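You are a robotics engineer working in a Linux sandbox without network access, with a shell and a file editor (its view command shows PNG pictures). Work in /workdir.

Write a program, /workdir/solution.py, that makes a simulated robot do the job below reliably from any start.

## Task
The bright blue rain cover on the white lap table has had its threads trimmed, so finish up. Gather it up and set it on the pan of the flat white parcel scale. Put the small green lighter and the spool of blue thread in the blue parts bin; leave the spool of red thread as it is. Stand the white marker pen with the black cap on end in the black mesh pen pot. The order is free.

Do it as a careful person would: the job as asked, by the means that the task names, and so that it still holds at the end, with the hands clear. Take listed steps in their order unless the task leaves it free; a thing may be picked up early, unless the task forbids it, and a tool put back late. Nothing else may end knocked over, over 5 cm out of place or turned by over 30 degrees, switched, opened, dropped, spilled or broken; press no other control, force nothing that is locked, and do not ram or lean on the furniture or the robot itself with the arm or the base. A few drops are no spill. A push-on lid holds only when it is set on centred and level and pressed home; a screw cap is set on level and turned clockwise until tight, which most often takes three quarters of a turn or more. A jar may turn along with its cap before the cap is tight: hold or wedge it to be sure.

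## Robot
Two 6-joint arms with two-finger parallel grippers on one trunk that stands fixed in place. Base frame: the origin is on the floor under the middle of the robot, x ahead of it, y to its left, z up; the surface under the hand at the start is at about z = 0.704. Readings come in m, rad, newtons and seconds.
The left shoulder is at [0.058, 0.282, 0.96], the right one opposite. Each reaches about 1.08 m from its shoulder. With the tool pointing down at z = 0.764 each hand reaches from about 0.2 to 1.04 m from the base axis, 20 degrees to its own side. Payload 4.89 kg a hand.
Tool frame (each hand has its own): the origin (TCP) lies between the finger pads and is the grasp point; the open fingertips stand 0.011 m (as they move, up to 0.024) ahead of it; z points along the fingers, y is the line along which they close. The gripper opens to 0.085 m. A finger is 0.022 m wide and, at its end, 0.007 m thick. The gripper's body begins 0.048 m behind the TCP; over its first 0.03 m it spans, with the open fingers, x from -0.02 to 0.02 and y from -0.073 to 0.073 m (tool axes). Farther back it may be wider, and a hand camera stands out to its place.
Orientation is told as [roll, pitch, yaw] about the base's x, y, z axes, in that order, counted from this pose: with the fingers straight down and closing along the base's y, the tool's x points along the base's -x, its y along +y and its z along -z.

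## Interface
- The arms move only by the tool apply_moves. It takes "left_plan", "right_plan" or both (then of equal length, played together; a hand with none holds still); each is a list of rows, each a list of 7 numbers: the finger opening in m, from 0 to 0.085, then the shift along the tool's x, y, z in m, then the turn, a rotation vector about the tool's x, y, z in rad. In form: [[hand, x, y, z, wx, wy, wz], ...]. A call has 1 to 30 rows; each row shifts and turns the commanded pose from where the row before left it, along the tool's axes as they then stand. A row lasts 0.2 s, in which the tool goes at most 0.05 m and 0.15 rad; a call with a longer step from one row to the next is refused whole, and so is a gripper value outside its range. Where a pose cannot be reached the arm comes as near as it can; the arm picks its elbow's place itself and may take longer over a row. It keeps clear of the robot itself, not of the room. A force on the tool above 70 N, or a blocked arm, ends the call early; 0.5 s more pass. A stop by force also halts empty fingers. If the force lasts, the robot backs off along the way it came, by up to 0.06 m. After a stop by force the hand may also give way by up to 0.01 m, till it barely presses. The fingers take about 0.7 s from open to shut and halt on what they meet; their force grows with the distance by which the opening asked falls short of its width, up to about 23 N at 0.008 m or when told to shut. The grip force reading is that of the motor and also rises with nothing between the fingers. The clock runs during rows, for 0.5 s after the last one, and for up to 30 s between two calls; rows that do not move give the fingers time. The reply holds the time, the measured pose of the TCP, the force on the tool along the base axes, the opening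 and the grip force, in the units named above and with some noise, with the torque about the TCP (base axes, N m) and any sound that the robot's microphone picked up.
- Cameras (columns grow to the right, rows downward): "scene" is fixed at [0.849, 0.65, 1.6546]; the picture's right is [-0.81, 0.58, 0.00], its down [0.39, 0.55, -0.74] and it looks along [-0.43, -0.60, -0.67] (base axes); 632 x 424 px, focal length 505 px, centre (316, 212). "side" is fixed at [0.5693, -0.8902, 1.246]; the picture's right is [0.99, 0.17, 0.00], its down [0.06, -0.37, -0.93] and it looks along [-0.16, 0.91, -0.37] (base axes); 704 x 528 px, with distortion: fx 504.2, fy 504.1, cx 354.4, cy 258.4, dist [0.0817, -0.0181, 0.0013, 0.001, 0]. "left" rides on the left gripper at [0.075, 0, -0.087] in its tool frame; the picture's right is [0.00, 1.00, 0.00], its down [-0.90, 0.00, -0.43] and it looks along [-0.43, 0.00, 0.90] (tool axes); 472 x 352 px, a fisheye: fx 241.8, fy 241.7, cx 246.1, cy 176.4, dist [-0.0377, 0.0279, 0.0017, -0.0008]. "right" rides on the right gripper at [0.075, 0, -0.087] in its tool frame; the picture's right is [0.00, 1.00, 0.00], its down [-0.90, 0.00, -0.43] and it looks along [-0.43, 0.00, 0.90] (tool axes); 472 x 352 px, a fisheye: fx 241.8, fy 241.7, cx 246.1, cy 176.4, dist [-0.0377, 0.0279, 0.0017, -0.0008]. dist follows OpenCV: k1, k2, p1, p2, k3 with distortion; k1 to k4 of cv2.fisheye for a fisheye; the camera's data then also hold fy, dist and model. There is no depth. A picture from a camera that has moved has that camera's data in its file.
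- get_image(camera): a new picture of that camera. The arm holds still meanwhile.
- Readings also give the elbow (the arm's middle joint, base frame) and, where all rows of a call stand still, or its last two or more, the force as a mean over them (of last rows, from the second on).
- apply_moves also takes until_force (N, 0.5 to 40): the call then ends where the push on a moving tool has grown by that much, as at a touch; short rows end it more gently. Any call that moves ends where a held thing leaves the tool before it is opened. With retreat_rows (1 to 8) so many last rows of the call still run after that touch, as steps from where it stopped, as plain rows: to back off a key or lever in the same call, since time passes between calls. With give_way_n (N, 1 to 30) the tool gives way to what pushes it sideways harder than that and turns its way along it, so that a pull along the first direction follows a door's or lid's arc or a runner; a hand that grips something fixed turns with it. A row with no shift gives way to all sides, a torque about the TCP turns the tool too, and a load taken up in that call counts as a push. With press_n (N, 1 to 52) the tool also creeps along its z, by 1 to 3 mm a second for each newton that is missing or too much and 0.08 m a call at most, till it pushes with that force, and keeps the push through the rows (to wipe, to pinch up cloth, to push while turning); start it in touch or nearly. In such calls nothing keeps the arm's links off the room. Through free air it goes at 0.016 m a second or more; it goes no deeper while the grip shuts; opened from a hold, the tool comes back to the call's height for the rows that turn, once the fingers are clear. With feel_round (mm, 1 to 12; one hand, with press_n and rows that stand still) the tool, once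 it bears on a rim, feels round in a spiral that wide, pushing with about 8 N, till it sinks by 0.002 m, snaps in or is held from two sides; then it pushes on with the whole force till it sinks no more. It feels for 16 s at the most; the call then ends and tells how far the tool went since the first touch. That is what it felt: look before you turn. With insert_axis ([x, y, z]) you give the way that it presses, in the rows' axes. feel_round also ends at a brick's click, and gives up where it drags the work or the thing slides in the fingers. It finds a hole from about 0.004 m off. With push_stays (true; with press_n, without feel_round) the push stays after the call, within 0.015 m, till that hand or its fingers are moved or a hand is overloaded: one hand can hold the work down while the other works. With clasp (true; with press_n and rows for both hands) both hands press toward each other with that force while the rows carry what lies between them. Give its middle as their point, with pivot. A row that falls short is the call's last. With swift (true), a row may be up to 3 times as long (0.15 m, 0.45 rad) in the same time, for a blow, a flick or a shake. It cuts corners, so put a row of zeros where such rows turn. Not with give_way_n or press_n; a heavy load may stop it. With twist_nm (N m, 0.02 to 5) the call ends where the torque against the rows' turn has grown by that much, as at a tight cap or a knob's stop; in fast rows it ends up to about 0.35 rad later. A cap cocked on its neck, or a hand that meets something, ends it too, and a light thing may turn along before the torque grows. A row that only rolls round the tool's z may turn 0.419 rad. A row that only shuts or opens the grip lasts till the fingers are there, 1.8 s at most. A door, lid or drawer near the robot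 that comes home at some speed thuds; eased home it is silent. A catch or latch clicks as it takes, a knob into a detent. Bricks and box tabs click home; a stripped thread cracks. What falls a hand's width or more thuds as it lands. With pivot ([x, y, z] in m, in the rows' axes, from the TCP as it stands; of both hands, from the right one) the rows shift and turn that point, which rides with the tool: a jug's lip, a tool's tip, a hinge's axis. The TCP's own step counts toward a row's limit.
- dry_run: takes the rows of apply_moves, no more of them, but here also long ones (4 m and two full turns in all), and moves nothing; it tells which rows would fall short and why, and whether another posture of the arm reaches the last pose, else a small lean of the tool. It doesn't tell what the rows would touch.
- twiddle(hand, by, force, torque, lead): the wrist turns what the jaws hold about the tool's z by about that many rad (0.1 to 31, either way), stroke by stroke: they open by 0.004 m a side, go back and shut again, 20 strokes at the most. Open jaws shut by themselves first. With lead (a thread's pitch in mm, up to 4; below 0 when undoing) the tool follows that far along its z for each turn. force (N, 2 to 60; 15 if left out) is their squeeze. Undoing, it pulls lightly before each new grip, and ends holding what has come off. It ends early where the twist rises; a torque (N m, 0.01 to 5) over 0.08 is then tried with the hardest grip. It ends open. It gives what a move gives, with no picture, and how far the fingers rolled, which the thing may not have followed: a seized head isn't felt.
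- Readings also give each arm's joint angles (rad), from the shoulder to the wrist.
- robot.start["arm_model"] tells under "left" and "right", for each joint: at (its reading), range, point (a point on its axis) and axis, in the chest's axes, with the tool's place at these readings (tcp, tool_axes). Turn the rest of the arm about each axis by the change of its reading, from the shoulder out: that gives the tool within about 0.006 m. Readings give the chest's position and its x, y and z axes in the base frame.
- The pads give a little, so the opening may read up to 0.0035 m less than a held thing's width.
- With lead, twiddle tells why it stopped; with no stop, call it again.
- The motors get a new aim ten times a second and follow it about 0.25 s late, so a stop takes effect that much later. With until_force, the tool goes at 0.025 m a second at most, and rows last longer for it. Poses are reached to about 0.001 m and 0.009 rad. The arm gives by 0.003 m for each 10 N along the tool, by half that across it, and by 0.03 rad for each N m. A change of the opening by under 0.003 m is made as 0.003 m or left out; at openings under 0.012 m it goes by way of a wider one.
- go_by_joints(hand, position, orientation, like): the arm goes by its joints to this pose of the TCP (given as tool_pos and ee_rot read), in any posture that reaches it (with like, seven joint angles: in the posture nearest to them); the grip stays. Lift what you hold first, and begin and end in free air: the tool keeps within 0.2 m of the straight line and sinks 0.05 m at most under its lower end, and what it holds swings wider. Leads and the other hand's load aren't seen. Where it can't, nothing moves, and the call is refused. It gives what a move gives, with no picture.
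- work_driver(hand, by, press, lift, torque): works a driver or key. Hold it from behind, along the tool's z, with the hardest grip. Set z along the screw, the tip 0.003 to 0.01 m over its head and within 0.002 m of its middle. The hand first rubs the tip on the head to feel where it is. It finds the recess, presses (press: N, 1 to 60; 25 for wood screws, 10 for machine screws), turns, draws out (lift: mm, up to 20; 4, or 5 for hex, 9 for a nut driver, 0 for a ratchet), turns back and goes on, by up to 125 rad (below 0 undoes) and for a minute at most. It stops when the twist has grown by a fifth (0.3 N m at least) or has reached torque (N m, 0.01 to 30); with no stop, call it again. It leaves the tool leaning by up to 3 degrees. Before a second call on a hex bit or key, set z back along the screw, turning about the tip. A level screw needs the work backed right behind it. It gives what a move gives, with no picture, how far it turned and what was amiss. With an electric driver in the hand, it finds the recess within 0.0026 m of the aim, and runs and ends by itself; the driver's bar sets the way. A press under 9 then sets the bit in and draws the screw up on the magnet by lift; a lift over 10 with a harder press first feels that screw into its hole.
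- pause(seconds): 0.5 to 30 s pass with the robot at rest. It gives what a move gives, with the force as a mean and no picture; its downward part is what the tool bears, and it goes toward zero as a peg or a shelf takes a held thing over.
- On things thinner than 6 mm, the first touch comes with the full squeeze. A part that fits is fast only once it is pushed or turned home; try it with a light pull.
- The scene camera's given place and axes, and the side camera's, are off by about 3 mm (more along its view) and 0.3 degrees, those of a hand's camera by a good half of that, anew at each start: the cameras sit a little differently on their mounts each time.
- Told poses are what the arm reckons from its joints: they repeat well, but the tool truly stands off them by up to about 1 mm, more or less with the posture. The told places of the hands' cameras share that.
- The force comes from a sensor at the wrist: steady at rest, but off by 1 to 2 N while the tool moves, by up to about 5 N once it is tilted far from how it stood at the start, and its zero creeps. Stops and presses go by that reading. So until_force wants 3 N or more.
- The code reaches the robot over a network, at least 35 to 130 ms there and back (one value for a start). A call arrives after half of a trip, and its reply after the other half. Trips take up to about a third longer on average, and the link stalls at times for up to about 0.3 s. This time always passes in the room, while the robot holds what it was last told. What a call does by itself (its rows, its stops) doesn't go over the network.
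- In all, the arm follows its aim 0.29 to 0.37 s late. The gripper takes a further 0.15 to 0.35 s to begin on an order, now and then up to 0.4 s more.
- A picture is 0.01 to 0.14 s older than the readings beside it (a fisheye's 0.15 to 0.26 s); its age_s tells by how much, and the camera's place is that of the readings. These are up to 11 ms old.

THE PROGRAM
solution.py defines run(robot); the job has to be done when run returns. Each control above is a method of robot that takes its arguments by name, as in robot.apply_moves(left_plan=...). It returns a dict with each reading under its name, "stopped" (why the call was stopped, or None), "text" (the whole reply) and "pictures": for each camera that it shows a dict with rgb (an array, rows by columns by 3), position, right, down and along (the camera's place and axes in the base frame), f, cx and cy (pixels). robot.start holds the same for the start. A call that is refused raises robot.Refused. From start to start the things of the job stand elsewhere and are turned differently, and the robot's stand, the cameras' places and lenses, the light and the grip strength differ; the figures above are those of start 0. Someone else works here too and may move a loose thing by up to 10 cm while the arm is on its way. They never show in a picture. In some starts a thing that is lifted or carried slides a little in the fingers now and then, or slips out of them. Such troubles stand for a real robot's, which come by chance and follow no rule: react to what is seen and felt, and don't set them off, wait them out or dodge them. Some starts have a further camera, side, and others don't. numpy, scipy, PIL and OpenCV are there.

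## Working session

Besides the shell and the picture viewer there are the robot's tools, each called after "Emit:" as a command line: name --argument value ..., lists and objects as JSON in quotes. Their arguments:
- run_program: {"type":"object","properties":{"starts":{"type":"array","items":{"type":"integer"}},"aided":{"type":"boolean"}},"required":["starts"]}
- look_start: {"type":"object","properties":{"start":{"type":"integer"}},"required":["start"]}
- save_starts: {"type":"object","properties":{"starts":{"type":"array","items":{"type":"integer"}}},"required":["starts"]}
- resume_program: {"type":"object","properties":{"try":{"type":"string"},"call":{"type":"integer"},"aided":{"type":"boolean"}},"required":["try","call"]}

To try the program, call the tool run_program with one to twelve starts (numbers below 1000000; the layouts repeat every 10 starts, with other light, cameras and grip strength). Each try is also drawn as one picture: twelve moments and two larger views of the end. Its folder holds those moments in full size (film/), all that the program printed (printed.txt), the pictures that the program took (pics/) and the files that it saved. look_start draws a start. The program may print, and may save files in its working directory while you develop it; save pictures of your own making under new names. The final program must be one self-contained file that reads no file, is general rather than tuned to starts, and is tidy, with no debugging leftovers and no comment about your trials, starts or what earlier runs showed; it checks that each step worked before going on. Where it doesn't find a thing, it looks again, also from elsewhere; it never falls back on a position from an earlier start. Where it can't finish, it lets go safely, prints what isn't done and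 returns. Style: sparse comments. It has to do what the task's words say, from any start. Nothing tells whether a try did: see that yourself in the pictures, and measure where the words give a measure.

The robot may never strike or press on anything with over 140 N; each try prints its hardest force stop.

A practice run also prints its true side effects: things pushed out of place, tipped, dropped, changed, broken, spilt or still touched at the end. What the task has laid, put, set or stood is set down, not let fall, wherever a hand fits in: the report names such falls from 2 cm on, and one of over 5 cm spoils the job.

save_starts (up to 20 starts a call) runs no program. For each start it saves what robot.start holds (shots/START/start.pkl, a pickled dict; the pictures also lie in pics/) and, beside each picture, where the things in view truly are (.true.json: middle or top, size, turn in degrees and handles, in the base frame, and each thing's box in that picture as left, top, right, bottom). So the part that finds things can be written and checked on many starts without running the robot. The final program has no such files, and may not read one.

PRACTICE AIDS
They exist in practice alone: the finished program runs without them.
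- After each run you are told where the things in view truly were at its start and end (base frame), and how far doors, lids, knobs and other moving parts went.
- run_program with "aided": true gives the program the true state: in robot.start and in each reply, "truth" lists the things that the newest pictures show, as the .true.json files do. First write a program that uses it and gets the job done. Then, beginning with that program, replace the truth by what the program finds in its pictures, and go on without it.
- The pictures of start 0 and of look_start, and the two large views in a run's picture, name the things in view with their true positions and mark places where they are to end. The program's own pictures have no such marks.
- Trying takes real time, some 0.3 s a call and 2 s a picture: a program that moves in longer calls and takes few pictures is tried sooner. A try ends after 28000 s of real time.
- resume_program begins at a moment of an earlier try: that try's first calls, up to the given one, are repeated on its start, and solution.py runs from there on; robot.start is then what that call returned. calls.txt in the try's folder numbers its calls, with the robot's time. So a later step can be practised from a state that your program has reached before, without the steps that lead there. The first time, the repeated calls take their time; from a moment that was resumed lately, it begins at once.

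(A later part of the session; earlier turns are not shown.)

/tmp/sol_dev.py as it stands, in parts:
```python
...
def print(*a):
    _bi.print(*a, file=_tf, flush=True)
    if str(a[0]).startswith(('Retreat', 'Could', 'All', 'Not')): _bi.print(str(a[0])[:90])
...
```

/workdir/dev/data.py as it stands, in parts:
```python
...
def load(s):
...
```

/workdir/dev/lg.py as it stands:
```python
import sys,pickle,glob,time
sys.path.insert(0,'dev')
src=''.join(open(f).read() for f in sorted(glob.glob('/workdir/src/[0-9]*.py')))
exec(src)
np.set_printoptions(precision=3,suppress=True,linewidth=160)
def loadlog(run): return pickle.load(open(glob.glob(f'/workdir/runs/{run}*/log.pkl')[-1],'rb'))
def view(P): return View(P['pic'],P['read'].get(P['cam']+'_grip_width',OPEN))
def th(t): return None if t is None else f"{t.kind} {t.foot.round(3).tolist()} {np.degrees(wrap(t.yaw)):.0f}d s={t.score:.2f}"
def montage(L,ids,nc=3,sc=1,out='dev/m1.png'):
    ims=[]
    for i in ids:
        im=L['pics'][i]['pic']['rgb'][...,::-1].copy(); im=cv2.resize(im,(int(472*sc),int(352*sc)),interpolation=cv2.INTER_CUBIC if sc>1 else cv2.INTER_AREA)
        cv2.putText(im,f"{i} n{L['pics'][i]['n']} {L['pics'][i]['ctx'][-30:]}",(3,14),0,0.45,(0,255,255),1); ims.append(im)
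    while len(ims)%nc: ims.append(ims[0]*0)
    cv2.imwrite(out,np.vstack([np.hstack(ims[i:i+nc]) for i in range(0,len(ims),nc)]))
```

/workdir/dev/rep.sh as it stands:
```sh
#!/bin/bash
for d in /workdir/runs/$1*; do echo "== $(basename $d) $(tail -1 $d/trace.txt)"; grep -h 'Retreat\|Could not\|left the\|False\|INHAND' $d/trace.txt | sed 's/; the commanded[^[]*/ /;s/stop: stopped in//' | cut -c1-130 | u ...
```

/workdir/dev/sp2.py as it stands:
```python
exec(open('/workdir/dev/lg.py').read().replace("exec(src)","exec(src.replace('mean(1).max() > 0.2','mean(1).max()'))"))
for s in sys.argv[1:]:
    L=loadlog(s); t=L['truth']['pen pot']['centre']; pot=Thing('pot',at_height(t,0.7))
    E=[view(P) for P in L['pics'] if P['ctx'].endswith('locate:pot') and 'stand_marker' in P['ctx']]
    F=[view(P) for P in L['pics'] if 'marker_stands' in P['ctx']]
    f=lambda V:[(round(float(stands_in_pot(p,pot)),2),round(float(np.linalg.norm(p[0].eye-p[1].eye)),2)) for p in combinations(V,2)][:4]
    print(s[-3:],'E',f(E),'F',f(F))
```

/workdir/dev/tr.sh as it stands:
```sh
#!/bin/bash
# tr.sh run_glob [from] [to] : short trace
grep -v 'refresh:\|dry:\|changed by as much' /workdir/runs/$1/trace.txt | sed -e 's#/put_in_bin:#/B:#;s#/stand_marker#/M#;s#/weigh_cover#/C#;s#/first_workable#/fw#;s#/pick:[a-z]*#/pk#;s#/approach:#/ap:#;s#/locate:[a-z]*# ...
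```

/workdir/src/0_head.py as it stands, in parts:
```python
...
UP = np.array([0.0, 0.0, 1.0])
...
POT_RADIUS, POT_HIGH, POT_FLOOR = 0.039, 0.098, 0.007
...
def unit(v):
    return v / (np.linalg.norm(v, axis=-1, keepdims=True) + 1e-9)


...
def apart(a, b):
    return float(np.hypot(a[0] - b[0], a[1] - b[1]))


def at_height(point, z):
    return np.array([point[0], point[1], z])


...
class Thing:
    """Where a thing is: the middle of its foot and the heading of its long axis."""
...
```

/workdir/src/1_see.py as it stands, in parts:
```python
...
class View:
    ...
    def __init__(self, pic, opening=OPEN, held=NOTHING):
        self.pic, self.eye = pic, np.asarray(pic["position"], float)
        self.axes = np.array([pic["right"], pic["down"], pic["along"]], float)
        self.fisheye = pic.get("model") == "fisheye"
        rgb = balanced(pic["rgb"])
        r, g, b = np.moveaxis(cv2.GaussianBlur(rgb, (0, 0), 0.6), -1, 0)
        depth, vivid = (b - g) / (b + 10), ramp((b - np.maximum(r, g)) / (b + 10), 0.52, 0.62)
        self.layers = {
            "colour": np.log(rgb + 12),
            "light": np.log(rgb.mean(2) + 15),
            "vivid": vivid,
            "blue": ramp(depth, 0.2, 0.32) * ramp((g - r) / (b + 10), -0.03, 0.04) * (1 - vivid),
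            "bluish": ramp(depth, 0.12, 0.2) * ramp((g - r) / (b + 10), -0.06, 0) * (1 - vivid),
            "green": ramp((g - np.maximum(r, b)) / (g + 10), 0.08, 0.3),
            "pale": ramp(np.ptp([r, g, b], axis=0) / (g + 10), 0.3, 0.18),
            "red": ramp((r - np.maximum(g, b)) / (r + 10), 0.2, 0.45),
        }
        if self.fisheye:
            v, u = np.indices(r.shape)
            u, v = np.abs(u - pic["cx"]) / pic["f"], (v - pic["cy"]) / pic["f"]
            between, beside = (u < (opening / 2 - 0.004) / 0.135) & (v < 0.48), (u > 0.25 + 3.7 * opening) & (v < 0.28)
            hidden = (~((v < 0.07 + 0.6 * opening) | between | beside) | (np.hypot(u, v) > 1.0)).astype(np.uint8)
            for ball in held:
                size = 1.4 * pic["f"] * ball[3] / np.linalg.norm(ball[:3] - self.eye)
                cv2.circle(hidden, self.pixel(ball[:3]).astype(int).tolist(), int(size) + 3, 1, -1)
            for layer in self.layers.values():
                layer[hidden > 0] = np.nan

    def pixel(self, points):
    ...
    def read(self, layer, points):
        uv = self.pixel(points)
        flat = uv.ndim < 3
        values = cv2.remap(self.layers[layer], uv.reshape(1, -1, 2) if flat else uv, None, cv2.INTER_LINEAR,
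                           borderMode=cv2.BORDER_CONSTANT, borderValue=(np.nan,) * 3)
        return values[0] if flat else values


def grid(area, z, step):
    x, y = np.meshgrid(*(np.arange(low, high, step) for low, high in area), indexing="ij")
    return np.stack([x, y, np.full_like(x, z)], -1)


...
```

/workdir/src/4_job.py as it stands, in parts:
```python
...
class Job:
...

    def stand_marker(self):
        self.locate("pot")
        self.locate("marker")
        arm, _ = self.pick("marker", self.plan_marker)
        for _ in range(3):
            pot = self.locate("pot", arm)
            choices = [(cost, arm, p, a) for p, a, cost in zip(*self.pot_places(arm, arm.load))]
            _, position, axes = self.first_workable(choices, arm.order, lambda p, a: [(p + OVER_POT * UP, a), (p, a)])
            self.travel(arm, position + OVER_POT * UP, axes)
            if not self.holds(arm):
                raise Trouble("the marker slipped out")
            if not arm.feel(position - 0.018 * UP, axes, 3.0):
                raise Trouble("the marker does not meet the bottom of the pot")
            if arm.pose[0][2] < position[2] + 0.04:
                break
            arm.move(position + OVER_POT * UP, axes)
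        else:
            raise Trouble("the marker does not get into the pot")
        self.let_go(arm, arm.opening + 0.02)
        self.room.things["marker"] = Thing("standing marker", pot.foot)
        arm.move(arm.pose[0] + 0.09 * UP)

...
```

Emit:
run_program --starts '[140,141,142,143,144,145,146,147,148,149]' --aided true

```text
start 140: the program ran to its end; ended at 362 s after 206 calls; force stops 0; side effects: none; picture: runs/015_start140/film.png
truly, at the start (base frame, m): marker pen middle [0.442, -0.176, 0.709], turned -145.0 degrees; pen pot middle [0.363, -0.311, 0.749], turned 115.0 degrees; thread spool middle [0.29, 0.085, 0.721], turned 9.0 degrees; parts bin middle [0.324, 0.344, 0.762], turned 161.0 degrees; thread lighter middle [0.416, 0.15, 0.706], turned 51.0 degrees; bright blue rain cover middle [0.894, 0.033, 0.96], its own corners (two of the hem, then the upper outer ends) [[0.809, 0.119, 0.967], [0.803, -0.018, 0.959], [0.954, -0.12, 0.971], [0.999, 0.147, 0.959]], the middle of its top edge [0.983, 0.017, 0.953], 90% lying open; parcel scale pan top [0.388, -0.03, 0.718], turned -90.0 degrees; bottle cap middle [0.558, -0.458, 0.891], turned 110.0 degrees; mains plug middle [0.65, 0.085, 0.725], turned -90.0 degrees
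truly, at the end (base frame, m): marker pen middle [0.368, -0.325, 0.769], turned -76.0 degrees; pen pot middle [0.363, -0.311, 0.749], turned 115.0 degrees; thread spool middle [0.335, 0.387, 0.725], turned 127.0 degrees; parts bin middle [0.324, 0.344, 0.763], turned 161.0 degrees; thread lighter middle [0.302, 0.299, 0.71], turned 27.0 degrees; bright blue rain cover middle [0.392, -0.03, 0.743], its own corners (two of the hem, then the upper outer ends) [[0.344, 0.004, 0.738], [0.386, -0.001, 0.718], [0.325, -0.028, 0.718], [0.434, -0.015, 0.718]], the middle of its top edge [0.394, -0.092, 0.751], 29% lying open; parcel scale pan top [0.388, -0.03, 0.718], turned -90.0 degrees; bottle cap middle [0.558, -0.458, 0.891], turned 110.0 degrees
truly, parts that move: parcel scale tare button slides from 0 (shut) to 2 (open) mm: -0 at the start, -0 to -0 on the way, -0 at the end; left folding leg turns from 0 (shut) to 96 (open) degrees: -0 at the start, -0 to -0 on the way, -0 at the end; right folding leg turns from 0 (shut) to 96 (open) degrees: -0 at the start, -0 to -0 on the way, -0 at the end
All done.

start 141: the program ran to its end; ended at 446 s after 252 calls; force stops 0; side effects: none; picture: runs/015_start141/film.png
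truly, at the start (base frame, m): marker pen middle [0.38, -0.305, 0.709], turned -108.0 degrees; pen pot middle [0.272, -0.41, 0.749], turned -47.0 degrees; thread spool middle [0.49, 0.333, 0.721], turned 127.0 degrees; parts bin middle [0.326, 0.391, 0.762], turned 6.0 degrees; thread lighter middle [0.303, 0.175, 0.706], turned 90.0 degrees; bright blue rain cover middle [0.894, 0.033, 0.96], its own corners (two of the hem, then the upper outer ends) [[0.809, 0.12, 0.967], [0.803, -0.018, 0.959], [0.954, -0.12, 0.971], [0.999, 0.147, 0.959]], the middle of its top edge [0.983, 0.017, 0.953], 90% lying open; parcel scale pan top [0.388, -0.03, 0.718], turned -90.0 degrees; bottle cap middle [0.558, -0.458, 0.891], turned 110.0 degrees; lap table middle [0.852, -0.051, 0.931], turned -90.0 degrees; water bottle middle [0.558, -0.458, 0.799], turned 110.0 degrees
truly, at the end (base frame, m): marker pen middle [0.272, -0.408, 0.771], turned 146.0 degrees; pen pot middle [0.272, -0.41, 0.749], turned -47.0 degrees; thread spool middle [0.305, 0.429, 0.725], turned 15.0 degrees; parts bin middle [0.326, 0.391, 0.763], turned 6.0 degrees; thread lighter middle [0.32, 0.344, 0.71], turned 50.0 degrees; bright blue rain cover middle [0.398, -0.031, 0.744], its own corners (two of the hem, then the upper outer ends) [[0.421, -0.079, 0.733], [0.419, -0.053, 0.718], [0.433, -0.027, 0.741], [0.414, -0.024, 0.718]], the middle of its top edge [0.383, 0.022, 0.745], 23% lying open; parcel scale pan top [0.388, -0.03, 0.718], turned -90.0 degrees; bottle cap middle [0.558, -0.458, 0.891], turned 110.0 degrees
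truly, parts that move: parcel scale tare button slides from 0 (shut) to 2 (open) mm: -0 at the start, -0 to -0 on the way, -0 at the end; right folding leg turns from 0 (shut) to 96 (open) degrees: -0 at the start, -0 to -0 on the way, -0 at the end; left folding leg turns from 0 (shut) to 96 (open) degrees: -0 at the start, -0 to -0 on the way, 0 at the end
Retreating: the fingers missed the marker
All done.

start 142: the program ran to its end; ended at 529 s after 312 calls; force stops 0; side effects: none; picture: runs/015_start142/film.png
truly, at the start (base frame, m): marker pen middle [0.291, -0.248, 0.709], turned 121.0 degrees; pen pot middle [0.278, -0.386, 0.749], turned -44.0 degrees; thread spool middle [0.333, 0.101, 0.721], turned -167.0 degrees; parts bin middle [0.295, 0.328, 0.763], turned 53.0 degrees; thread lighter middle [0.256, 0.138, 0.706], turned -21.0 degrees; bright blue rain cover middle [0.844, -0.017, 0.96], its own corners (two of the hem, then the upper outer ends) [[0.759, 0.07, 0.967], [0.753, -0.068, 0.959], [0.904, -0.17, 0.971], [0.949, 0.097, 0.959]], the middle of its top edge [0.933, -0.033, 0.953], 90% lying open; parcel scale pan top [0.338, -0.08, 0.718], turned -90.0 degrees; bottle cap middle [0.508, -0.508, 0.891], turned 110.0 degrees; parcel scale tare button middle [0.234, -0.135, 0.719], slid to -0.0 (shut 0.0, open 0.002); parcel scale middle [0.32, -0.08, 0.709], turned -90.0 degrees; mains cord middle [0.541, 0.256, 0.708]; water bottle middle [0.508, -0.508, 0.799], turned 110.0 degrees; thread spool middle [0.35, -0.52, 0.721], turned -90.0 degrees; USB connector middle [0.548, 0.372, 0.703], turned 91.0 degrees; USB charger middle [0.536, 0.496, 0.748], turned -95.0 degrees; white extension plug middle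 [0.54, 0.538, 0.73], turned -95.0 degrees
truly, at the end (base frame, m): marker pen middle [0.277, -0.402, 0.769], turned 86.0 degrees; pen pot middle [0.277, -0.386, 0.749], turned -43.0 degrees; thread spool middle [0.318, 0.353, 0.718], turned -25.0 degrees; parts bin middle [0.295, 0.328, 0.763], turned 53.0 degrees; thread lighter middle [0.255, 0.354, 0.71], turned 12.0 degrees; bright blue rain cover middle [0.346, -0.094, 0.74], its own corners (two of the hem, then the upper outer ends) [[0.304, -0.154, 0.735], [0.42, -0.12, 0.727], [0.403, -0.058, 0.719], [0.352, -0.036, 0.719]], the middle of its top edge [0.299, -0.05, 0.741], 32% lying open; parcel scale pan top [0.338, -0.08, 0.718], turned -90.0 degrees; bottle cap middle [0.508, -0.508, 0.891], turned 110.0 degrees
truly, parts that move: parcel scale tare button slides from 0 (shut) to 2 (open) mm: -0 at the start, -0 to -0 on the way, -0 at the end; long power strip switch turns from -11 (shut) to 11 (open) degrees: 11 at the start, 11 to 11 on the way, 11 at the end; right folding leg turns from 0 (shut) to 96 (open) degrees: -0 at the start, -0 to -0 on the way, -0 at the end; left folding leg turns from 0 (shut) to 96 (open) degrees: -0 at the start, -0 to -0 on the way, -0 at the end
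Retreating: the right hand was stopped: stopped in row 5 (right hand): the held thing left
Retreating: the right hand was stopped: stopped in row 4 (right hand): the held thing left
Retreating: the left hand was stopped: stopped in row 16 (left hand): the held thing left 
All done.

start 143: the program ran to its end; ended at 466 s after 257 calls; force stops 0; side effects: none; picture: runs/015_start143/film.png
truly, at the start (base frame, m): marker pen middle [0.446, -0.174, 0.71], turned -8.0 degrees; pen pot middle [0.313, -0.485, 0.749], turned 1.0 degrees; thread spool middle [0.45, 0.206, 0.721], turned -176.0 degrees; parts bin middle [0.335, 0.388, 0.762], turned -61.0 degrees; thread lighter middle [0.299, 0.186, 0.706], turned 160.0 degrees; bright blue rain cover middle [0.894, 0.033, 0.96], its own corners (two of the hem, then the upper outer ends) [[0.809, 0.119, 0.967], [0.803, -0.018, 0.959], [0.954, -0.12, 0.971], [0.999, 0.147, 0.959]], the middle of its top edge [0.983, 0.017, 0.953], 90% lying open; parcel scale pan top [0.388, -0.03, 0.718], turned -90.0 degrees; bottle cap middle [0.558, -0.458, 0.891], turned 110.0 degrees; mains cord middle [0.591, 0.306, 0.708]; lap table middle [0.852, -0.051, 0.931], turned -90.0 degrees
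truly, at the end (base frame, m): marker pen middle [0.437, -0.193, 0.71], turned -17.0 degrees; pen pot middle [0.313, -0.485, 0.749], turned 1.0 degrees; parts bin middle [0.335, 0.388, 0.763], turned -61.0 degrees; bright blue rain cover middle [0.391, -0.029, 0.741], its own corners (two of the hem, then the upper outer ends) [[0.408, -0.1, 0.729], [0.397, -0.06, 0.718], [0.422, -0.026, 0.719], [0.321, 0.018, 0.718]], the middle of its top edge [0.422, 0.026, 0.769], 34% lying open; parcel scale pan top [0.388, -0.03, 0.718], turned -90.0 degrees; bottle cap middle [0.558, -0.458, 0.891], turned 110.0 degrees
truly, parts that move: parcel scale tare button slides from 0 (shut) to 2 (open) mm: -0 at the start, -0 to -0 on the way, -0 at the end; left folding leg turns from 0 (shut) to 96 (open) degrees: -0 at the start, -0 to -0 on the way, 0 at the end; right folding leg turns from 0 (shut) to 96 (open) degrees: -0 at the start, -0 to -0 on the way, -0 at the end
Retreating: the fingers missed the lighter
Retreating: the left hand was stopped: stopped in row 9 (left hand): the held thing left t
All done.

start 144: the program ran to its end; ended at 338 s after 202 calls; force stops 0; side effects: none; picture: runs/015_start144/film.png
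truly, at the start (base frame, m): marker pen middle [0.359, -0.058, 0.709], turned -100.0 degrees; pen pot middle [0.359, -0.216, 0.749], turned 153.0 degrees; thread spool middle [0.675, 0.373, 0.721], turned -43.0 degrees; parts bin middle [0.873, 0.337, 0.762], turned -38.0 degrees; thread lighter middle [0.685, 0.254, 0.706], turned -152.0 degrees; bright blue rain cover middle [0.938, -0.255, 0.96], its own corners (two of the hem, then the upper outer ends) [[0.939, -0.134, 0.967], [0.838, -0.227, 0.959], [0.872, -0.406, 0.971], [1.093, -0.249, 0.959]], the middle of its top edge [0.99, -0.33, 0.953], 90% lying open; parcel scale pan top [0.536, 0.058, 0.718], turned -135.0 degrees; bottle cap middle [0.354, -0.365, 0.891], turned 65.0 degrees; lap table middle [0.849, -0.285, 0.931], turned -135.0 degrees; water bottle middle [0.354, -0.365, 0.799], turned 65.0 degrees; parcel scale tare button middle [0.424, 0.093, 0.719], slid to -0.0 (shut 0.0, open 0.002); parcel scale middle [0.523, 0.071, 0.709], turned -135.0 degrees; scouring sponge middle [0.792, -0.507, 0.963]
truly, at the end (base frame, m): marker pen middle [0.364, -0.215, 0.771], turned -81.0 degrees; pen pot middle [0.359, -0.216, 0.749], turned 153.0 degrees; thread spool middle [0.883, 0.382, 0.725], turned -140.0 degrees; parts bin middle [0.873, 0.337, 0.763], turned -38.0 degrees; thread lighter middle [0.846, 0.314, 0.71], turned -83.0 degrees; bright blue rain cover middle [0.536, 0.057, 0.736], its own corners (two of the hem, then the upper outer ends) [[0.556, -0.013, 0.72], [0.595, 0.098, 0.72], [0.541, 0.061, 0.728], [0.494, 0.122, 0.718]], the middle of its top edge [0.501, 0.097, 0.744], 31% lying open; parcel scale pan top [0.536, 0.058, 0.718], turned -135.0 degrees; scouring sponge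 middle [0.792, -0.507, 0.963]
truly, parts that move: parcel scale tare button slides from 0 (shut) to 2 (open) mm: -0 at the start, -0 to -0 on the way, -0 at the end; long power strip switch turns from -11 (shut) to 11 (open) degrees: 11 at the start, 11 to 11 on the way, 11 at the end; right folding leg turns from 0 (shut) to 96 (open) degrees: -0 at the start, -0 to -0 on the way, -0 at the end; left folding leg turns from 0 (shut) to 96 (open) degrees: -0 at the start, -0 to -0 on the way, -0 at the end
All done.

start 145: the program ran to its end; ended at 354 s after 228 calls; force stops 0; side effects: none; picture: runs/015_start145/film.png
truly, at the start (base frame, m): marker pen middle [0.32, -0.011, 0.709], turned 54.0 degrees; pen pot middle [0.355, -0.132, 0.749], turned 169.0 degrees; thread spool middle [0.615, 0.325, 0.721], turned -142.0 degrees; parts bin middle [0.818, 0.402, 0.762], turned 158.0 degrees; thread lighter middle [0.556, 0.273, 0.706], turned 72.0 degrees; bright blue rain cover middle [0.938, -0.255, 0.96], its own corners (two of the hem, then the upper outer ends) [[0.939, -0.134, 0.967], [0.838, -0.227, 0.959], [0.872, -0.406, 0.971], [1.093, -0.249, 0.959]], the middle of its top edge [0.99, -0.33, 0.953], 90% lying open; parcel scale pan top [0.536, 0.058, 0.718], turned -135.0 degrees; bottle cap middle [0.354, -0.365, 0.891], turned 65.0 degrees
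truly, at the end (base frame, m): marker pen middle [0.354, -0.133, 0.771], turned -71.0 degrees; pen pot middle [0.355, -0.132, 0.749], turned 169.0 degrees; thread spool middle [0.783, 0.376, 0.725], turned -116.0 degrees; parts bin middle [0.818, 0.402, 0.763], turned 158.0 degrees; thread lighter middle [0.82, 0.447, 0.71], turned -67.0 degrees; bright blue rain cover middle [0.542, 0.051, 0.739], its own corners (two of the hem, then the upper outer ends) [[0.548, -0.021, 0.722], [0.592, 0.071, 0.725], [0.582, 0.071, 0.721], [0.532, 0.118, 0.718]], the middle of its top edge [0.513, 0.088, 0.738], 29% lying open; parcel scale pan top [0.536, 0.058, 0.718], turned -135.0 degrees; scouring sponge middle [0.792, -0.507, 0.963]
truly, parts that move: parcel scale tare button slides from 0 (shut) to 2 (open) mm: -0 at the start, -0 to -0 on the way, -0 at the end; right folding leg turns from 0 (shut) to 96 (open) degrees: -0 at the start, -0 to -0 on the way, 0 at the end; left folding leg turns from 0 (shut) to 96 (open) degrees: -0 at the start, -0 to -0 on the way, 0 at the end
Retreating: the fingers missed the spool
All done.

start 146: the program ran to its end; ended at 364 s after 208 calls; force stops 0; side effects: none; picture: runs/015_start146/film.png
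truly, at the start (base frame, m): marker pen middle [0.332, -0.239, 0.709], turned -14.0 degrees; pen pot middle [0.284, -0.337, 0.749], turned 84.0 degrees; thread spool middle [0.368, 0.072, 0.721], turned 168.0 degrees; parts bin middle [0.333, 0.387, 0.762], turned 65.0 degrees; thread lighter middle [0.367, 0.209, 0.706], turned 133.0 degrees; bright blue rain cover middle [0.844, -0.017, 0.96], its own corners (two of the hem, then the upper outer ends) [[0.759, 0.07, 0.967], [0.753, -0.068, 0.959], [0.904, -0.17, 0.971], [0.949, 0.097, 0.959]], the middle of its top edge [0.933, -0.033, 0.953], 90% lying open; parcel scale pan top [0.338, -0.08, 0.718], turned -90.0 degrees; lap table middle [0.802, -0.101, 0.931], turned -90.0 degrees; mains cord middle [0.541, 0.256, 0.708]; bottle cap middle [0.508, -0.508, 0.891], turned 110.0 degrees; USB connector middle [0.548, 0.372, 0.703], turned 91.0 degrees; mains plug middle [0.6, 0.035, 0.725], turned -90.0 degrees; USB charger middle [0.536, 0.496, 0.748], turned -95.0 degrees; left folding leg middle [0.8, 0.133, 0.774], turned to -0.0 degrees (shut 0.0, open 96.0); scouring sponge middle [0.919, -0.298, 0.963]
truly, at the end (base frame, m): marker pen middle [0.288, -0.332, 0.771], turned -88.0 degrees; pen pot middle [0.284, -0.337, 0.749], turned 84.0 degrees; thread spool middle [0.301, 0.42, 0.725], turned 141.0 degrees; parts bin middle [0.333, 0.387, 0.763], turned 65.0 degrees; thread lighter middle [0.363, 0.375, 0.71], turned -54.0 degrees; bright blue rain cover middle [0.343, -0.094, 0.742], its own corners (two of the hem, then the upper outer ends) [[0.33, -0.169, 0.724], [0.407, -0.077, 0.733], [0.36, -0.087, 0.718], [0.316, -0.054, 0.718]], the middle of its top edge [0.329, -0.032, 0.756], 28%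 lying open; parcel scale pan top [0.338, -0.08, 0.718], turned -90.0 degrees; bottle cap middle [0.508, -0.508, 0.891], turned 110.0 degrees
truly, parts that move: left folding leg turns from 0 (shut) to 96 (open) degrees: -0 at the start, -0 to -0 on the way, 0 at the end; parcel scale tare button slides from 0 (shut) to 2 (open) mm: -0 at the start, -0 to -0 on the way, -0 at the end; right folding leg turns from 0 (shut) to 96 (open) degrees: -0 at the start, -0 to -0 on the way, -0 at the end
All done.

start 147: the program ran to its end; ended at 334 s after 200 calls; force stops 0; side effects: none; picture: runs/015_start147/film.png
truly, at the start (base frame, m): marker pen middle [0.277, -0.141, 0.709], turned 76.0 degrees; pen pot middle [0.477, -0.153, 0.749], turned -103.0 degrees; thread spool middle [0.749, 0.348, 0.721], turned 37.0 degrees; parts bin middle [0.934, 0.401, 0.762], turned 169.0 degrees; thread lighter middle [0.815, 0.119, 0.706], turned 45.0 degrees; bright blue rain cover middle [1.009, -0.255, 0.96], its own corners (two of the hem, then the upper outer ends) [[1.01, -0.134, 0.967], [0.909, -0.227, 0.959], [0.943, -0.405, 0.971], [1.164, -0.249, 0.959]], the middle of its top edge [1.061, -0.33, 0.953], 90% lying open; parcel scale pan top [0.607, 0.058, 0.718], turned -135.0 degrees; bottle cap middle [0.424, -0.365, 0.891], turned 65.0 degrees; lap table middle [0.92, -0.285, 0.931], turned -135.0 degrees; scouring sponge middle [0.863, -0.507, 0.963]; water bottle middle [0.424, -0.365, 0.799], turned 65.0 degrees; right folding leg middle [0.755, -0.447, 0.774], turned to -0.0 degrees (shut 0.0, open 96.0)
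truly, at the end (base frame, m): marker pen middle [0.475, -0.154, 0.771], turned -43.0 degrees; pen pot middle [0.477, -0.153, 0.749], turned -103.0 degrees; thread spool middle [0.937, 0.464, 0.725], turned -52.0 degrees; parts bin middle [0.934, 0.401, 0.763], turned 169.0 degrees; thread lighter middle [0.944, 0.348, 0.71], turned 120.0 degrees; bright blue rain cover middle [0.603, 0.045, 0.741], its own corners (two of the hem, then the upper outer ends) [[0.613, -0.014, 0.728], [0.644, 0.094, 0.763], [0.676, 0.054, 0.721], [0.566, 0.068, 0.718]], the middle of its top edge [0.592, 0.09, 0.745], 28% lying open; parcel scale pan top [0.607, 0.058, 0.718], turned -135.0 degrees; scouring sponge middle [0.863, -0.507, 0.963]
truly, parts that move: right folding leg turns from 0 (shut) to 96 (open) degrees: -0 at the start, -0 to -0 on the way, -0 at the end; parcel scale tare button slides from 0 (shut) to 2 (open) mm: -0 at the start, -0 to -0 on the way, -0 at the end; left folding leg turns from 0 (shut) to 96 (open) degrees: -0 at the start, -0 to -0 on the way, -0 at the end; long power strip switch turns from -11 (shut) to 11 (open) degrees: 11 at the start, 11 to 11 on the way, 11 at the end
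All done.

start 148: the program ran to its end; ended at 365 s after 231 calls; force stops 0; side effects: none; picture: runs/015_start148/film.png
truly, at the start (base frame, m): marker pen middle [0.377, -0.217, 0.709], turned 127.0 degrees; pen pot middle [0.27, -0.109, 0.749], turned 45.0 degrees; thread spool middle [0.689, 0.016, 0.721], turned -118.0 degrees; parts bin middle [0.856, 0.279, 0.762], turned -3.0 degrees; thread lighter middle [0.575, 0.192, 0.706], turned -14.0 degrees; bright blue rain cover middle [0.938, -0.326, 0.96], its own corners (two of the hem, then the upper outer ends) [[0.939, -0.205, 0.967], [0.838, -0.298, 0.959], [0.872, -0.476, 0.971], [1.093, -0.32, 0.959]], the middle of its top edge [0.99, -0.4, 0.953], 90% lying open; parcel scale pan top [0.536, -0.013, 0.718], turned -135.0 degrees; lap table middle [0.849, -0.356, 0.931], turned -135.0 degrees; scouring sponge middle [0.792, -0.578, 0.963]; bottle cap middle [0.354, -0.436, 0.891], turned 65.0 degrees; right folding leg middle [0.684, -0.518, 0.774], turned to -0.0 degrees (shut 0.0, open 96.0); parcel scale middle [0.523, 0.0, 0.709], turned -135.0 degrees; parcel scale tare button middle [0.424, 0.022, 0.719], slid to -0.0 (shut 0.0, open 0.002)
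truly, at the end (base frame, m): marker pen middle [0.268, -0.111, 0.771], turned -154.0 degrees; pen pot middle [0.27, -0.109, 0.749], turned 45.0 degrees; thread spool middle [0.866, 0.349, 0.725], turned -169.0 degrees; parts bin middle [0.856, 0.279, 0.763], turned -3.0 degrees; thread lighter middle [0.856, 0.246, 0.71], turned -63.0 degrees; bright blue rain cover middle [0.542, -0.006, 0.74], its own corners (two of the hem, then the upper outer ends) [[0.6, -0.067, 0.732], [0.591, 0.037, 0.718], [0.559, 0.027, 0.718], [0.478, -0.033, 0.718]], the middle of its top edge [0.482, 0.04, 0.757], 38% lying open; parcel scale pan top [0.536, -0.013, 0.718], turned -135.0 degrees; scouring sponge middle [0.792, -0.578, 0.963]
truly, parts that move: right folding leg turns from 0 (shut) to 96 (open) degrees: -0 at the start, -0 to -0 on the way, -0 at the end; parcel scale tare button slides from 0 (shut) to 2 (open) mm: -0 at the start, -0 to -0 on the way, -0 at the end; left folding leg turns from 0 (shut) to 96 (open) degrees: -0 at the start, -0 to -0 on the way, 0 at the end
All done.

start 149: the program ran to its end; ended at 436 s after 280 calls; force stops 0; side effects: none; picture: runs/015_start149/film.png
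truly, at the start (base frame, m): marker pen middle [0.344, -0.091, 0.709], turned -134.0 degrees; pen pot middle [0.226, -0.112, 0.749], turned 39.0 degrees; thread spool middle [0.65, 0.146, 0.721], turned 26.0 degrees; parts bin middle [0.798, 0.346, 0.762], turned -139.0 degrees; thread lighter middle [0.652, 0.282, 0.706], turned -76.0 degrees; bright blue rain cover middle [0.938, -0.255, 0.96], its own corners (two of the hem, then the upper outer ends) [[0.939, -0.134, 0.967], [0.838, -0.227, 0.959], [0.872, -0.406, 0.971], [1.093, -0.249, 0.959]], the middle of its top edge [0.99, -0.33, 0.953], 90% lying open; parcel scale pan top [0.536, 0.058, 0.718], turned -135.0 degrees; bottle cap middle [0.354, -0.365, 0.891], turned 65.0 degrees; lap table middle [0.849, -0.285, 0.931], turned -135.0 degrees
truly, at the end (base frame, m): marker pen middle [0.224, -0.11, 0.771], turned 92.0 degrees; pen pot middle [0.226, -0.112, 0.749], turned 39.0 degrees; thread spool middle [0.867, 0.32, 0.725], turned 21.0 degrees; parts bin middle [0.798, 0.346, 0.763], turned -139.0 degrees; thread lighter middle [0.821, 0.301, 0.71], turned 85.0 degrees; bright blue rain cover middle [0.547, 0.049, 0.743], its own corners (two of the hem, then the upper outer ends) [[0.579, -0.021, 0.724], [0.592, 0.087, 0.721], [0.566, 0.074, 0.727], [0.558, 0.094, 0.73]], the middle of its top edge [0.504, 0.075, 0.765], 30% lying open; parcel scale pan top [0.536, 0.058, 0.718], turned -135.0 degrees; scouring sponge middle [0.792, -0.507, 0.963]
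truly, parts that move: parcel scale tare button slides from 0 (shut) to 2 (open) mm: -0 at the start, -0 to -0 on the way, -0 at the end; left folding leg turns from 0 (shut) to 96 (open) degrees: -0 at the start, -0 to 0.1 on the way, 0.1 at the end; right folding leg turns from 0 (shut) to 96 (open) degrees: -0 at the start, -0 to -0 on the way, -0 at the end
Retreating: the left hand was stopped: stopped in row 4 (left hand): the held thing left t
Retreating: the lighter slipped out
Retreating: the left hand was stopped: stopped in row 13 (left hand): the held thing left 
All done.
```

```bash
cd /workdir; dev/rep.sh 015 | cut -c1-160; dev/tr.sh 015_start143 | grep -n '/M\|marker' | tail -12; python dev/sp2.py 015_start14{0,1,2,3,4,5,6,7,8,9} 2>&1 | cut -c1-200 ; python - <<'E'
exec(open('/workdir/dev/lg.py').read())
ims=[]
for s in ('143','141','140','149'):
    L=loadlog('015_start'+s); t=L['truth']['pen pot']['centre']
    for P in [P for P in L['pics'] if 'marker_stands' in P['ctx']][:4]:
        u,v=view(P).pixel(np.array(t)); im=cv2.resize(cv2.getRectSubPix(P['pic']['rgb'][...,::-1].copy(),(120,120),(float(u),float(v))),(240,240),interpolation=cv2.INTER_CUBIC); cv2.putText(im,s,(3,14),0,0.5,(0,255,255),1); ims.append(im)
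while len(ims)%6: ims.append(ims[0]*0)
cv2.imwrite('dev/m1.png',np.vstack([np.hstack(ims[i:i+6]) for i in range(0,len(ims),6)]))
E
```

```text
== 015_start140 All done.
      1 [177] t=307.0 /cover_on_pan False
== 015_start141 All done.
      1 Retreating: the fingers missed the marker
      1 [129] t=229.8 /marker_stands False
      1 [195] t=339.7 /cover_on_pan False
      1 [223] t=390.5 /cover_on_pan False
== 015_start142 All done.
      1    [67] INHAND thread lighter [0.004 0.    0.023] -> [0.002 0.    0.026] lighter/approach:bin
      1    [111] t=183.4  row 5 (right hand): the held thing left the tool [0.3302, 0.2384, 0.9814] [0.8, 0.0, 0.6] 0.0
      1 Retreating: the right hand was stopped: stopped in row 5 (right hand): the held thing left the tool 
      1    [135] t=222.7  row 4 (right hand): the held thing left the tool [0.2894, -0.2459, 0.9069] [0.4, 0.7, -0.7] 0.0
      1 Retreating: the right hand was stopped: stopped in row 4 (right hand): the held thing left the tool 
      1 [145] t=232.6 /marker_stands False
      1    [174] t=276.5  row 16 (left hand): the held thing left the tool [0.2899, -0.3586, 0.9498] [-1.4, 0.3, 0.4] 0.0
      1 Retreating: the left hand was stopped: stopped in row 16 (left hand): the held thing left the tool 
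      1 [186] t=296.8 /marker_stands False
      1 [253] t=413.1 /cover_on_pan False
== 015_start143 All done.
      1 Retreating: the fingers missed the lighter
      1 [73] t=115.2 /is_in_bin:lighter False
      1    [155] t=272.1  row 9 (left hand): the held thing left the tool [0.4656, -0.2135, 0.8367] [0.0, -0.6, -0.3] 0.0
      1 Retreating: the left hand was stopped: stopped in row 9 (left hand): the held thing left the tool 
      1 [200] t=359.8 /cover_on_pan False
      1 [228] t=409.5 /cover_on_pan False
== 015_start144 All done.
      1 [173] t=284.0 /cover_on_pan False
== 015_start145 All done.
      1 Retreating: the fingers missed the spool
      1 [100] t=139.1 /is_in_bin:spool False
      1 [199] t=302.2 /cover_on_pan False
== 015_start146 All done.
      1 [178] t=305.4 /cover_on_pan False
== 015_start147 All done.
      1 [171] t=281.4 /cover_on_pan False
== 015_start148 All done.
      1 [174] t=265.6 /cover_on_pan False
      1 [202] t=312.8 /cover_on_pan False
== 015_start149 All done.
      1    [64] t=84.0  row 4 (left hand): the held thing left the tool [0.6534, 0.2712, 0.8846] [0.2, 0.5, -0.5] 0.0
      1 Retreating: the left hand was stopped: stopped in row 4 (left hand): the held thing left the tool 
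      1 [74] t=99.5 /is_in_bin:lighter False
      1    [97] t=132.4  row 27 (left hand): the held thing left the tool [0.8201, 0.3142, 0.7571] [0.1, 0.0, 0.5] 0.0
      1 Retreating: the lighter slipped out
      1    [141] INHAND thread spool [0.001 0.    0.016] -> [-0.001 -0.     0.019] roach:bin/locate:bin
      1    [147] INHAND thread spool [0.    0.001 0.021] -> [ 0.003 -0.001  0.023] /put_in_bin:spool
      1    [173] t=252.5  row 13 (left hand): the held thing left the tool [0.353, -0.0981, 0.8524] [-0.2, 0.3, 0.2] 0.0
      1 Retreating: the left hand was stopped: stopped in row 13 (left hand): the held thing left the tool 
      1 [184] t=270.6 /marker_stands False
8:      marker: marker [0.444,-0.172,0.701] -8d s=0.79
45:[140] t=243.9 /M/loc pot [0.316,-0.484,0.701] 0d s=0.80
46:[143] t=248.1 /M/loc marker [0.446,-0.171,0.701] -8d s=0.79
47:[145] t=253.7 /M/pk/ap:marker/fw left p=[0.493,-0.178,0.723] z=[-0.2,0.03,-0.98] x=[-0.97,0.13,0.2] cost=5.5
48:[148] t=260.4 /M/pk/ap:marker marker [0.445,-0.176,0.701] -8d s=0.79
49:[153] t=269.4 /M/pk w=0.02
50:   [155] TRUE marker pen: [0.446,-0.176,0.801] -> [0.437,-0.193,0.71] tilt 108
53:[163] t=287.7 /marker_stands pot [0.316,-0.484,0.701] 0d s=0.84
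54:[166] t=291.3 /marker_stands pot [0.316,-0.484,0.701] 0d s=0.83
55:[166] t=291.3 /marker_stands True
140 E [(0.0, 0.16)] F [(1.0, 0.11)]
141 E [(1.0, 0.01), (0.0, 0.07), (0.0, 0.07)] F [(1.0, 0.11)]
142 E [(1.0, 0.01), (0.0, 0.12), (1.0, 0.01), (1.0, 0.05)] F [(0.0, 0.11), (0.0, 0.08), (1.0, 0.01), (0.0, 0.1)]
143 E [] F [(0.0, 0.11), (0.0, 0.11), (0.0, 0.2)]
144 E [(0.0, 0.17)] F [(1.0, 0.11)]
145 E [(0.0, 0.18)] F [(1.0, 0.11)]
146 E [(1.0, 0.04)] F [(1.0, 0.11)]
147 E [(0.0, 0.19)] F [(1.0, 0.15)]
148 E [(0.0, 0.17)] F [(1.0, 0.11), (1.0, 0.1), (1.0, 0.2)]
149 E [(1.0, 0.0), (0.0, 0.2), (0.0, 0.19)] F [(0.0, 0.11), (0.0, 0.09), (1.0, 0.01), (1.0, 0.12)]
```

View /workdir/dev/m1.png

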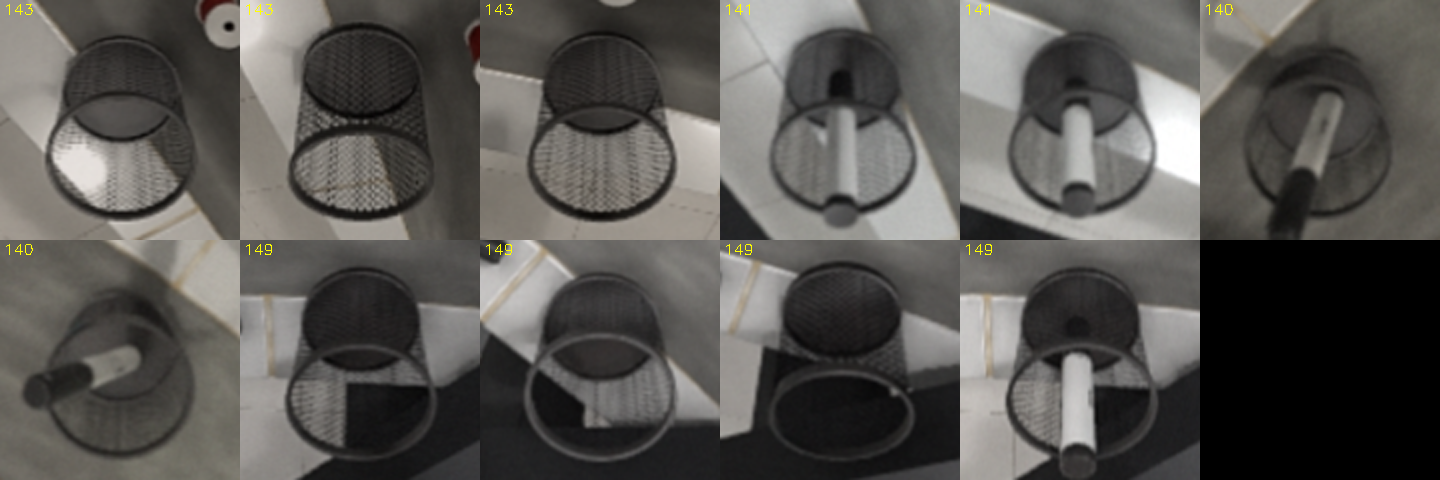

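```bash
cd /workdir; cat > dev/mkpot.py <<'E'
exec(open('/workdir/dev/lg.py').read())
D=[]
for f in sorted(glob.glob('runs/01[0258]*/log.pkl')+glob.glob('runs/008*/log.pkl')):
    L=pickle.load(open(f,'rb')); 
    if 'pen pot' not in L['truth']: continue
    groups=[]; last=-9
    for i,P in enumerate(L['pics']):
        if 'marker_stands' in P['ctx']:
            if i!=last+1: groups.append([])
            groups[-1].append(P); last=i
    E=[]
    for P in L['pics']:
        if P['ctx'].endswith('locate:pot') and 'stand_marker' in P['ctx'] and all(np.linalg.norm(np.subtract(P['pic']['position'],Q['pic']['position']))>0.06 for Q in E): E.append(P)
    for g in groups+([E[:3]] if len(E)>1 else []):
        T={t['name']:t for P in g for t in P['truth']}
        if 'pen pot' not in T: continue
        c=T['pen pot']['centre']; m=T.get('marker pen'); full=bool(m and apart(m['centre'],c)<0.04 and 0.74<m['centre'][2]<0.78)
        D.append((f[5:8]+'_'+f[14:17],full,c,[{'pic':P['pic'],'read':P['read'],'cam':P['cam']} for P in g]))
pickle.dump(D,open('/tmp/pot.pkl','wb')); print(len(D),sum(d[1] for d in D))
E
python dev/mkpot.py; cat > dev/t21.py <<'E'
exec(open('/workdir/dev/lg.py').read())
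D=pickle.load(open('/tmp/pot.pkl','rb'))
def scores(view,pot):
    spots = grid([(-0.032, 0.033)] * 2, 0, 0.004).reshape(-1, 3)
    spots = spots[np.linalg.norm(spots, axis=1) < 0.032]
    feet = np.repeat(spots, len(spots), 0) + POT_FLOOR * UP
    along = unit(np.tile(spots, (len(spots), 1)) + POT_HIGH * UP - feet)
    s=np.arange(0.005,0.136,0.005)
    lines = pot.foot + feet[:,None] + s[:,None]*along[:,None]
    across = unit(np.cross(lines - view.eye, along[:,None]))
    rd=lambda y: view.read('light',(lines+y*across).reshape(len(spots),-1,3)).reshape(len(feet),-1)
    c=rd(0); inner=np.minimum(np.minimum(rd(-0.004),rd(0.004)),c); innerhi=np.maximum(np.maximum(rd(-0.004),rd(0.004)),c); side=np.maximum(rd(-0.0125),rd(0.0125)); sm=(rd(-0.0125)+rd(0.0125))/2
    return s,inner,innerhi,side,sm
def variants(view,pot):
    s,inner,hi,side,sm=scores(view,pot); out={}
    for nm,(B,C) in {'up':((0.02,0.075),(0.1,0.13)),'down':((0.055,0.11),(0.129,0.136))}.items():
        b=(s>=B[0])&(s<=B[1]); c=(s>=C[0])&(s<=C[1])
        ridge=np.nan_to_num(inner-side)[:,b]; r=np.sort(ridge,1)[:,-6:].mean(1); rall=ridge.mean(1)
        end=np.nan_to_num(np.sort(inner[:,b],1)[:,-6:].mean(1)-hi[:,c].mean(1))
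        out[nm]=dict(r=r,rall=rall,re=np.minimum(r,end/2),ralle=np.minimum(rall,end/2),mix=np.minimum((r+rall)/2,end/2), sm=np.minimum(np.nan_to_num(inner-sm)[:,b].mean(1),np.minimum(r,end/2)))
    return {k:np.concatenate([out['up'][k],out['down'][k]]) for k in out['up']}
R={}
for nm,full,c,g in D:
    V=[view(P) for P in g][:3]; pot=Thing('pot',at_height(c,0.7)); S=[variants(v,pot) for v in V]
    prs=[(i,j) for i,j in combinations(range(len(V)),2) if np.linalg.norm(V[i].eye-V[j].eye)>0.06 or full]
    if not prs: continue
    for k in S[0]: R.setdefault(k,[]).append((max(np.minimum(S[i][k],S[j][k]).max() for i,j in prs),full,nm))
for k,v in R.items():
    print(k,'full',[(round(float(a),2),n) for a,f,n in sorted(v) if f][:4],'empty',[(round(float(a),2),n) for a,f,n in sorted(v)[::-1] if not f][:4])
E
python dev/t21.py
```

```text
69 32
r full [(0.26, '015_142'), (0.36, '015_147'), (0.37, '008_37/'), (0.46, '010_110')] empty [(0.37, '015_143'), (0.25, '015_142'), (0.25, '012_121'), (0.23, '010_111')]
rall full [(0.02, '015_142'), (0.21, '015_147'), (0.25, '008_37/'), (0.31, '015_145')] empty [(0.13, '015_143'), (0.12, '012_126'), (0.1, '015_141'), (0.09, '015_142')]
re full [(0.21, '015_141'), (0.21, '015_142'), (0.23, '008_32/'), (0.27, '012_124')] empty [(0.11, '010_112'), (0.11, '015_142'), (0.11, '012_129'), (0.1, '012_120')]
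ralle full [(-0.05, '015_142'), (0.1, '015_141'), (0.13, '010_111'), (0.14, '012_121')] empty [(0.06, '012_126'), (0.05, '015_145'), (0.04, '008_32/'), (0.04, '015_140')]
mix full [(0.03, '015_142'), (0.18, '015_141'), (0.18, '012_121'), (0.2, '015_147')] empty [(0.08, '010_112'), (0.07, '012_126'), (0.06, '012_123'), (0.06, '015_145')]
sm full [(0.17, '015_141'), (0.19, '015_142'), (0.2, '015_147'), (0.21, '012_121')] empty [(0.11, '010_112'), (0.08, '012_123'), (0.08, '012_121'), (0.07, '012_126')]
```

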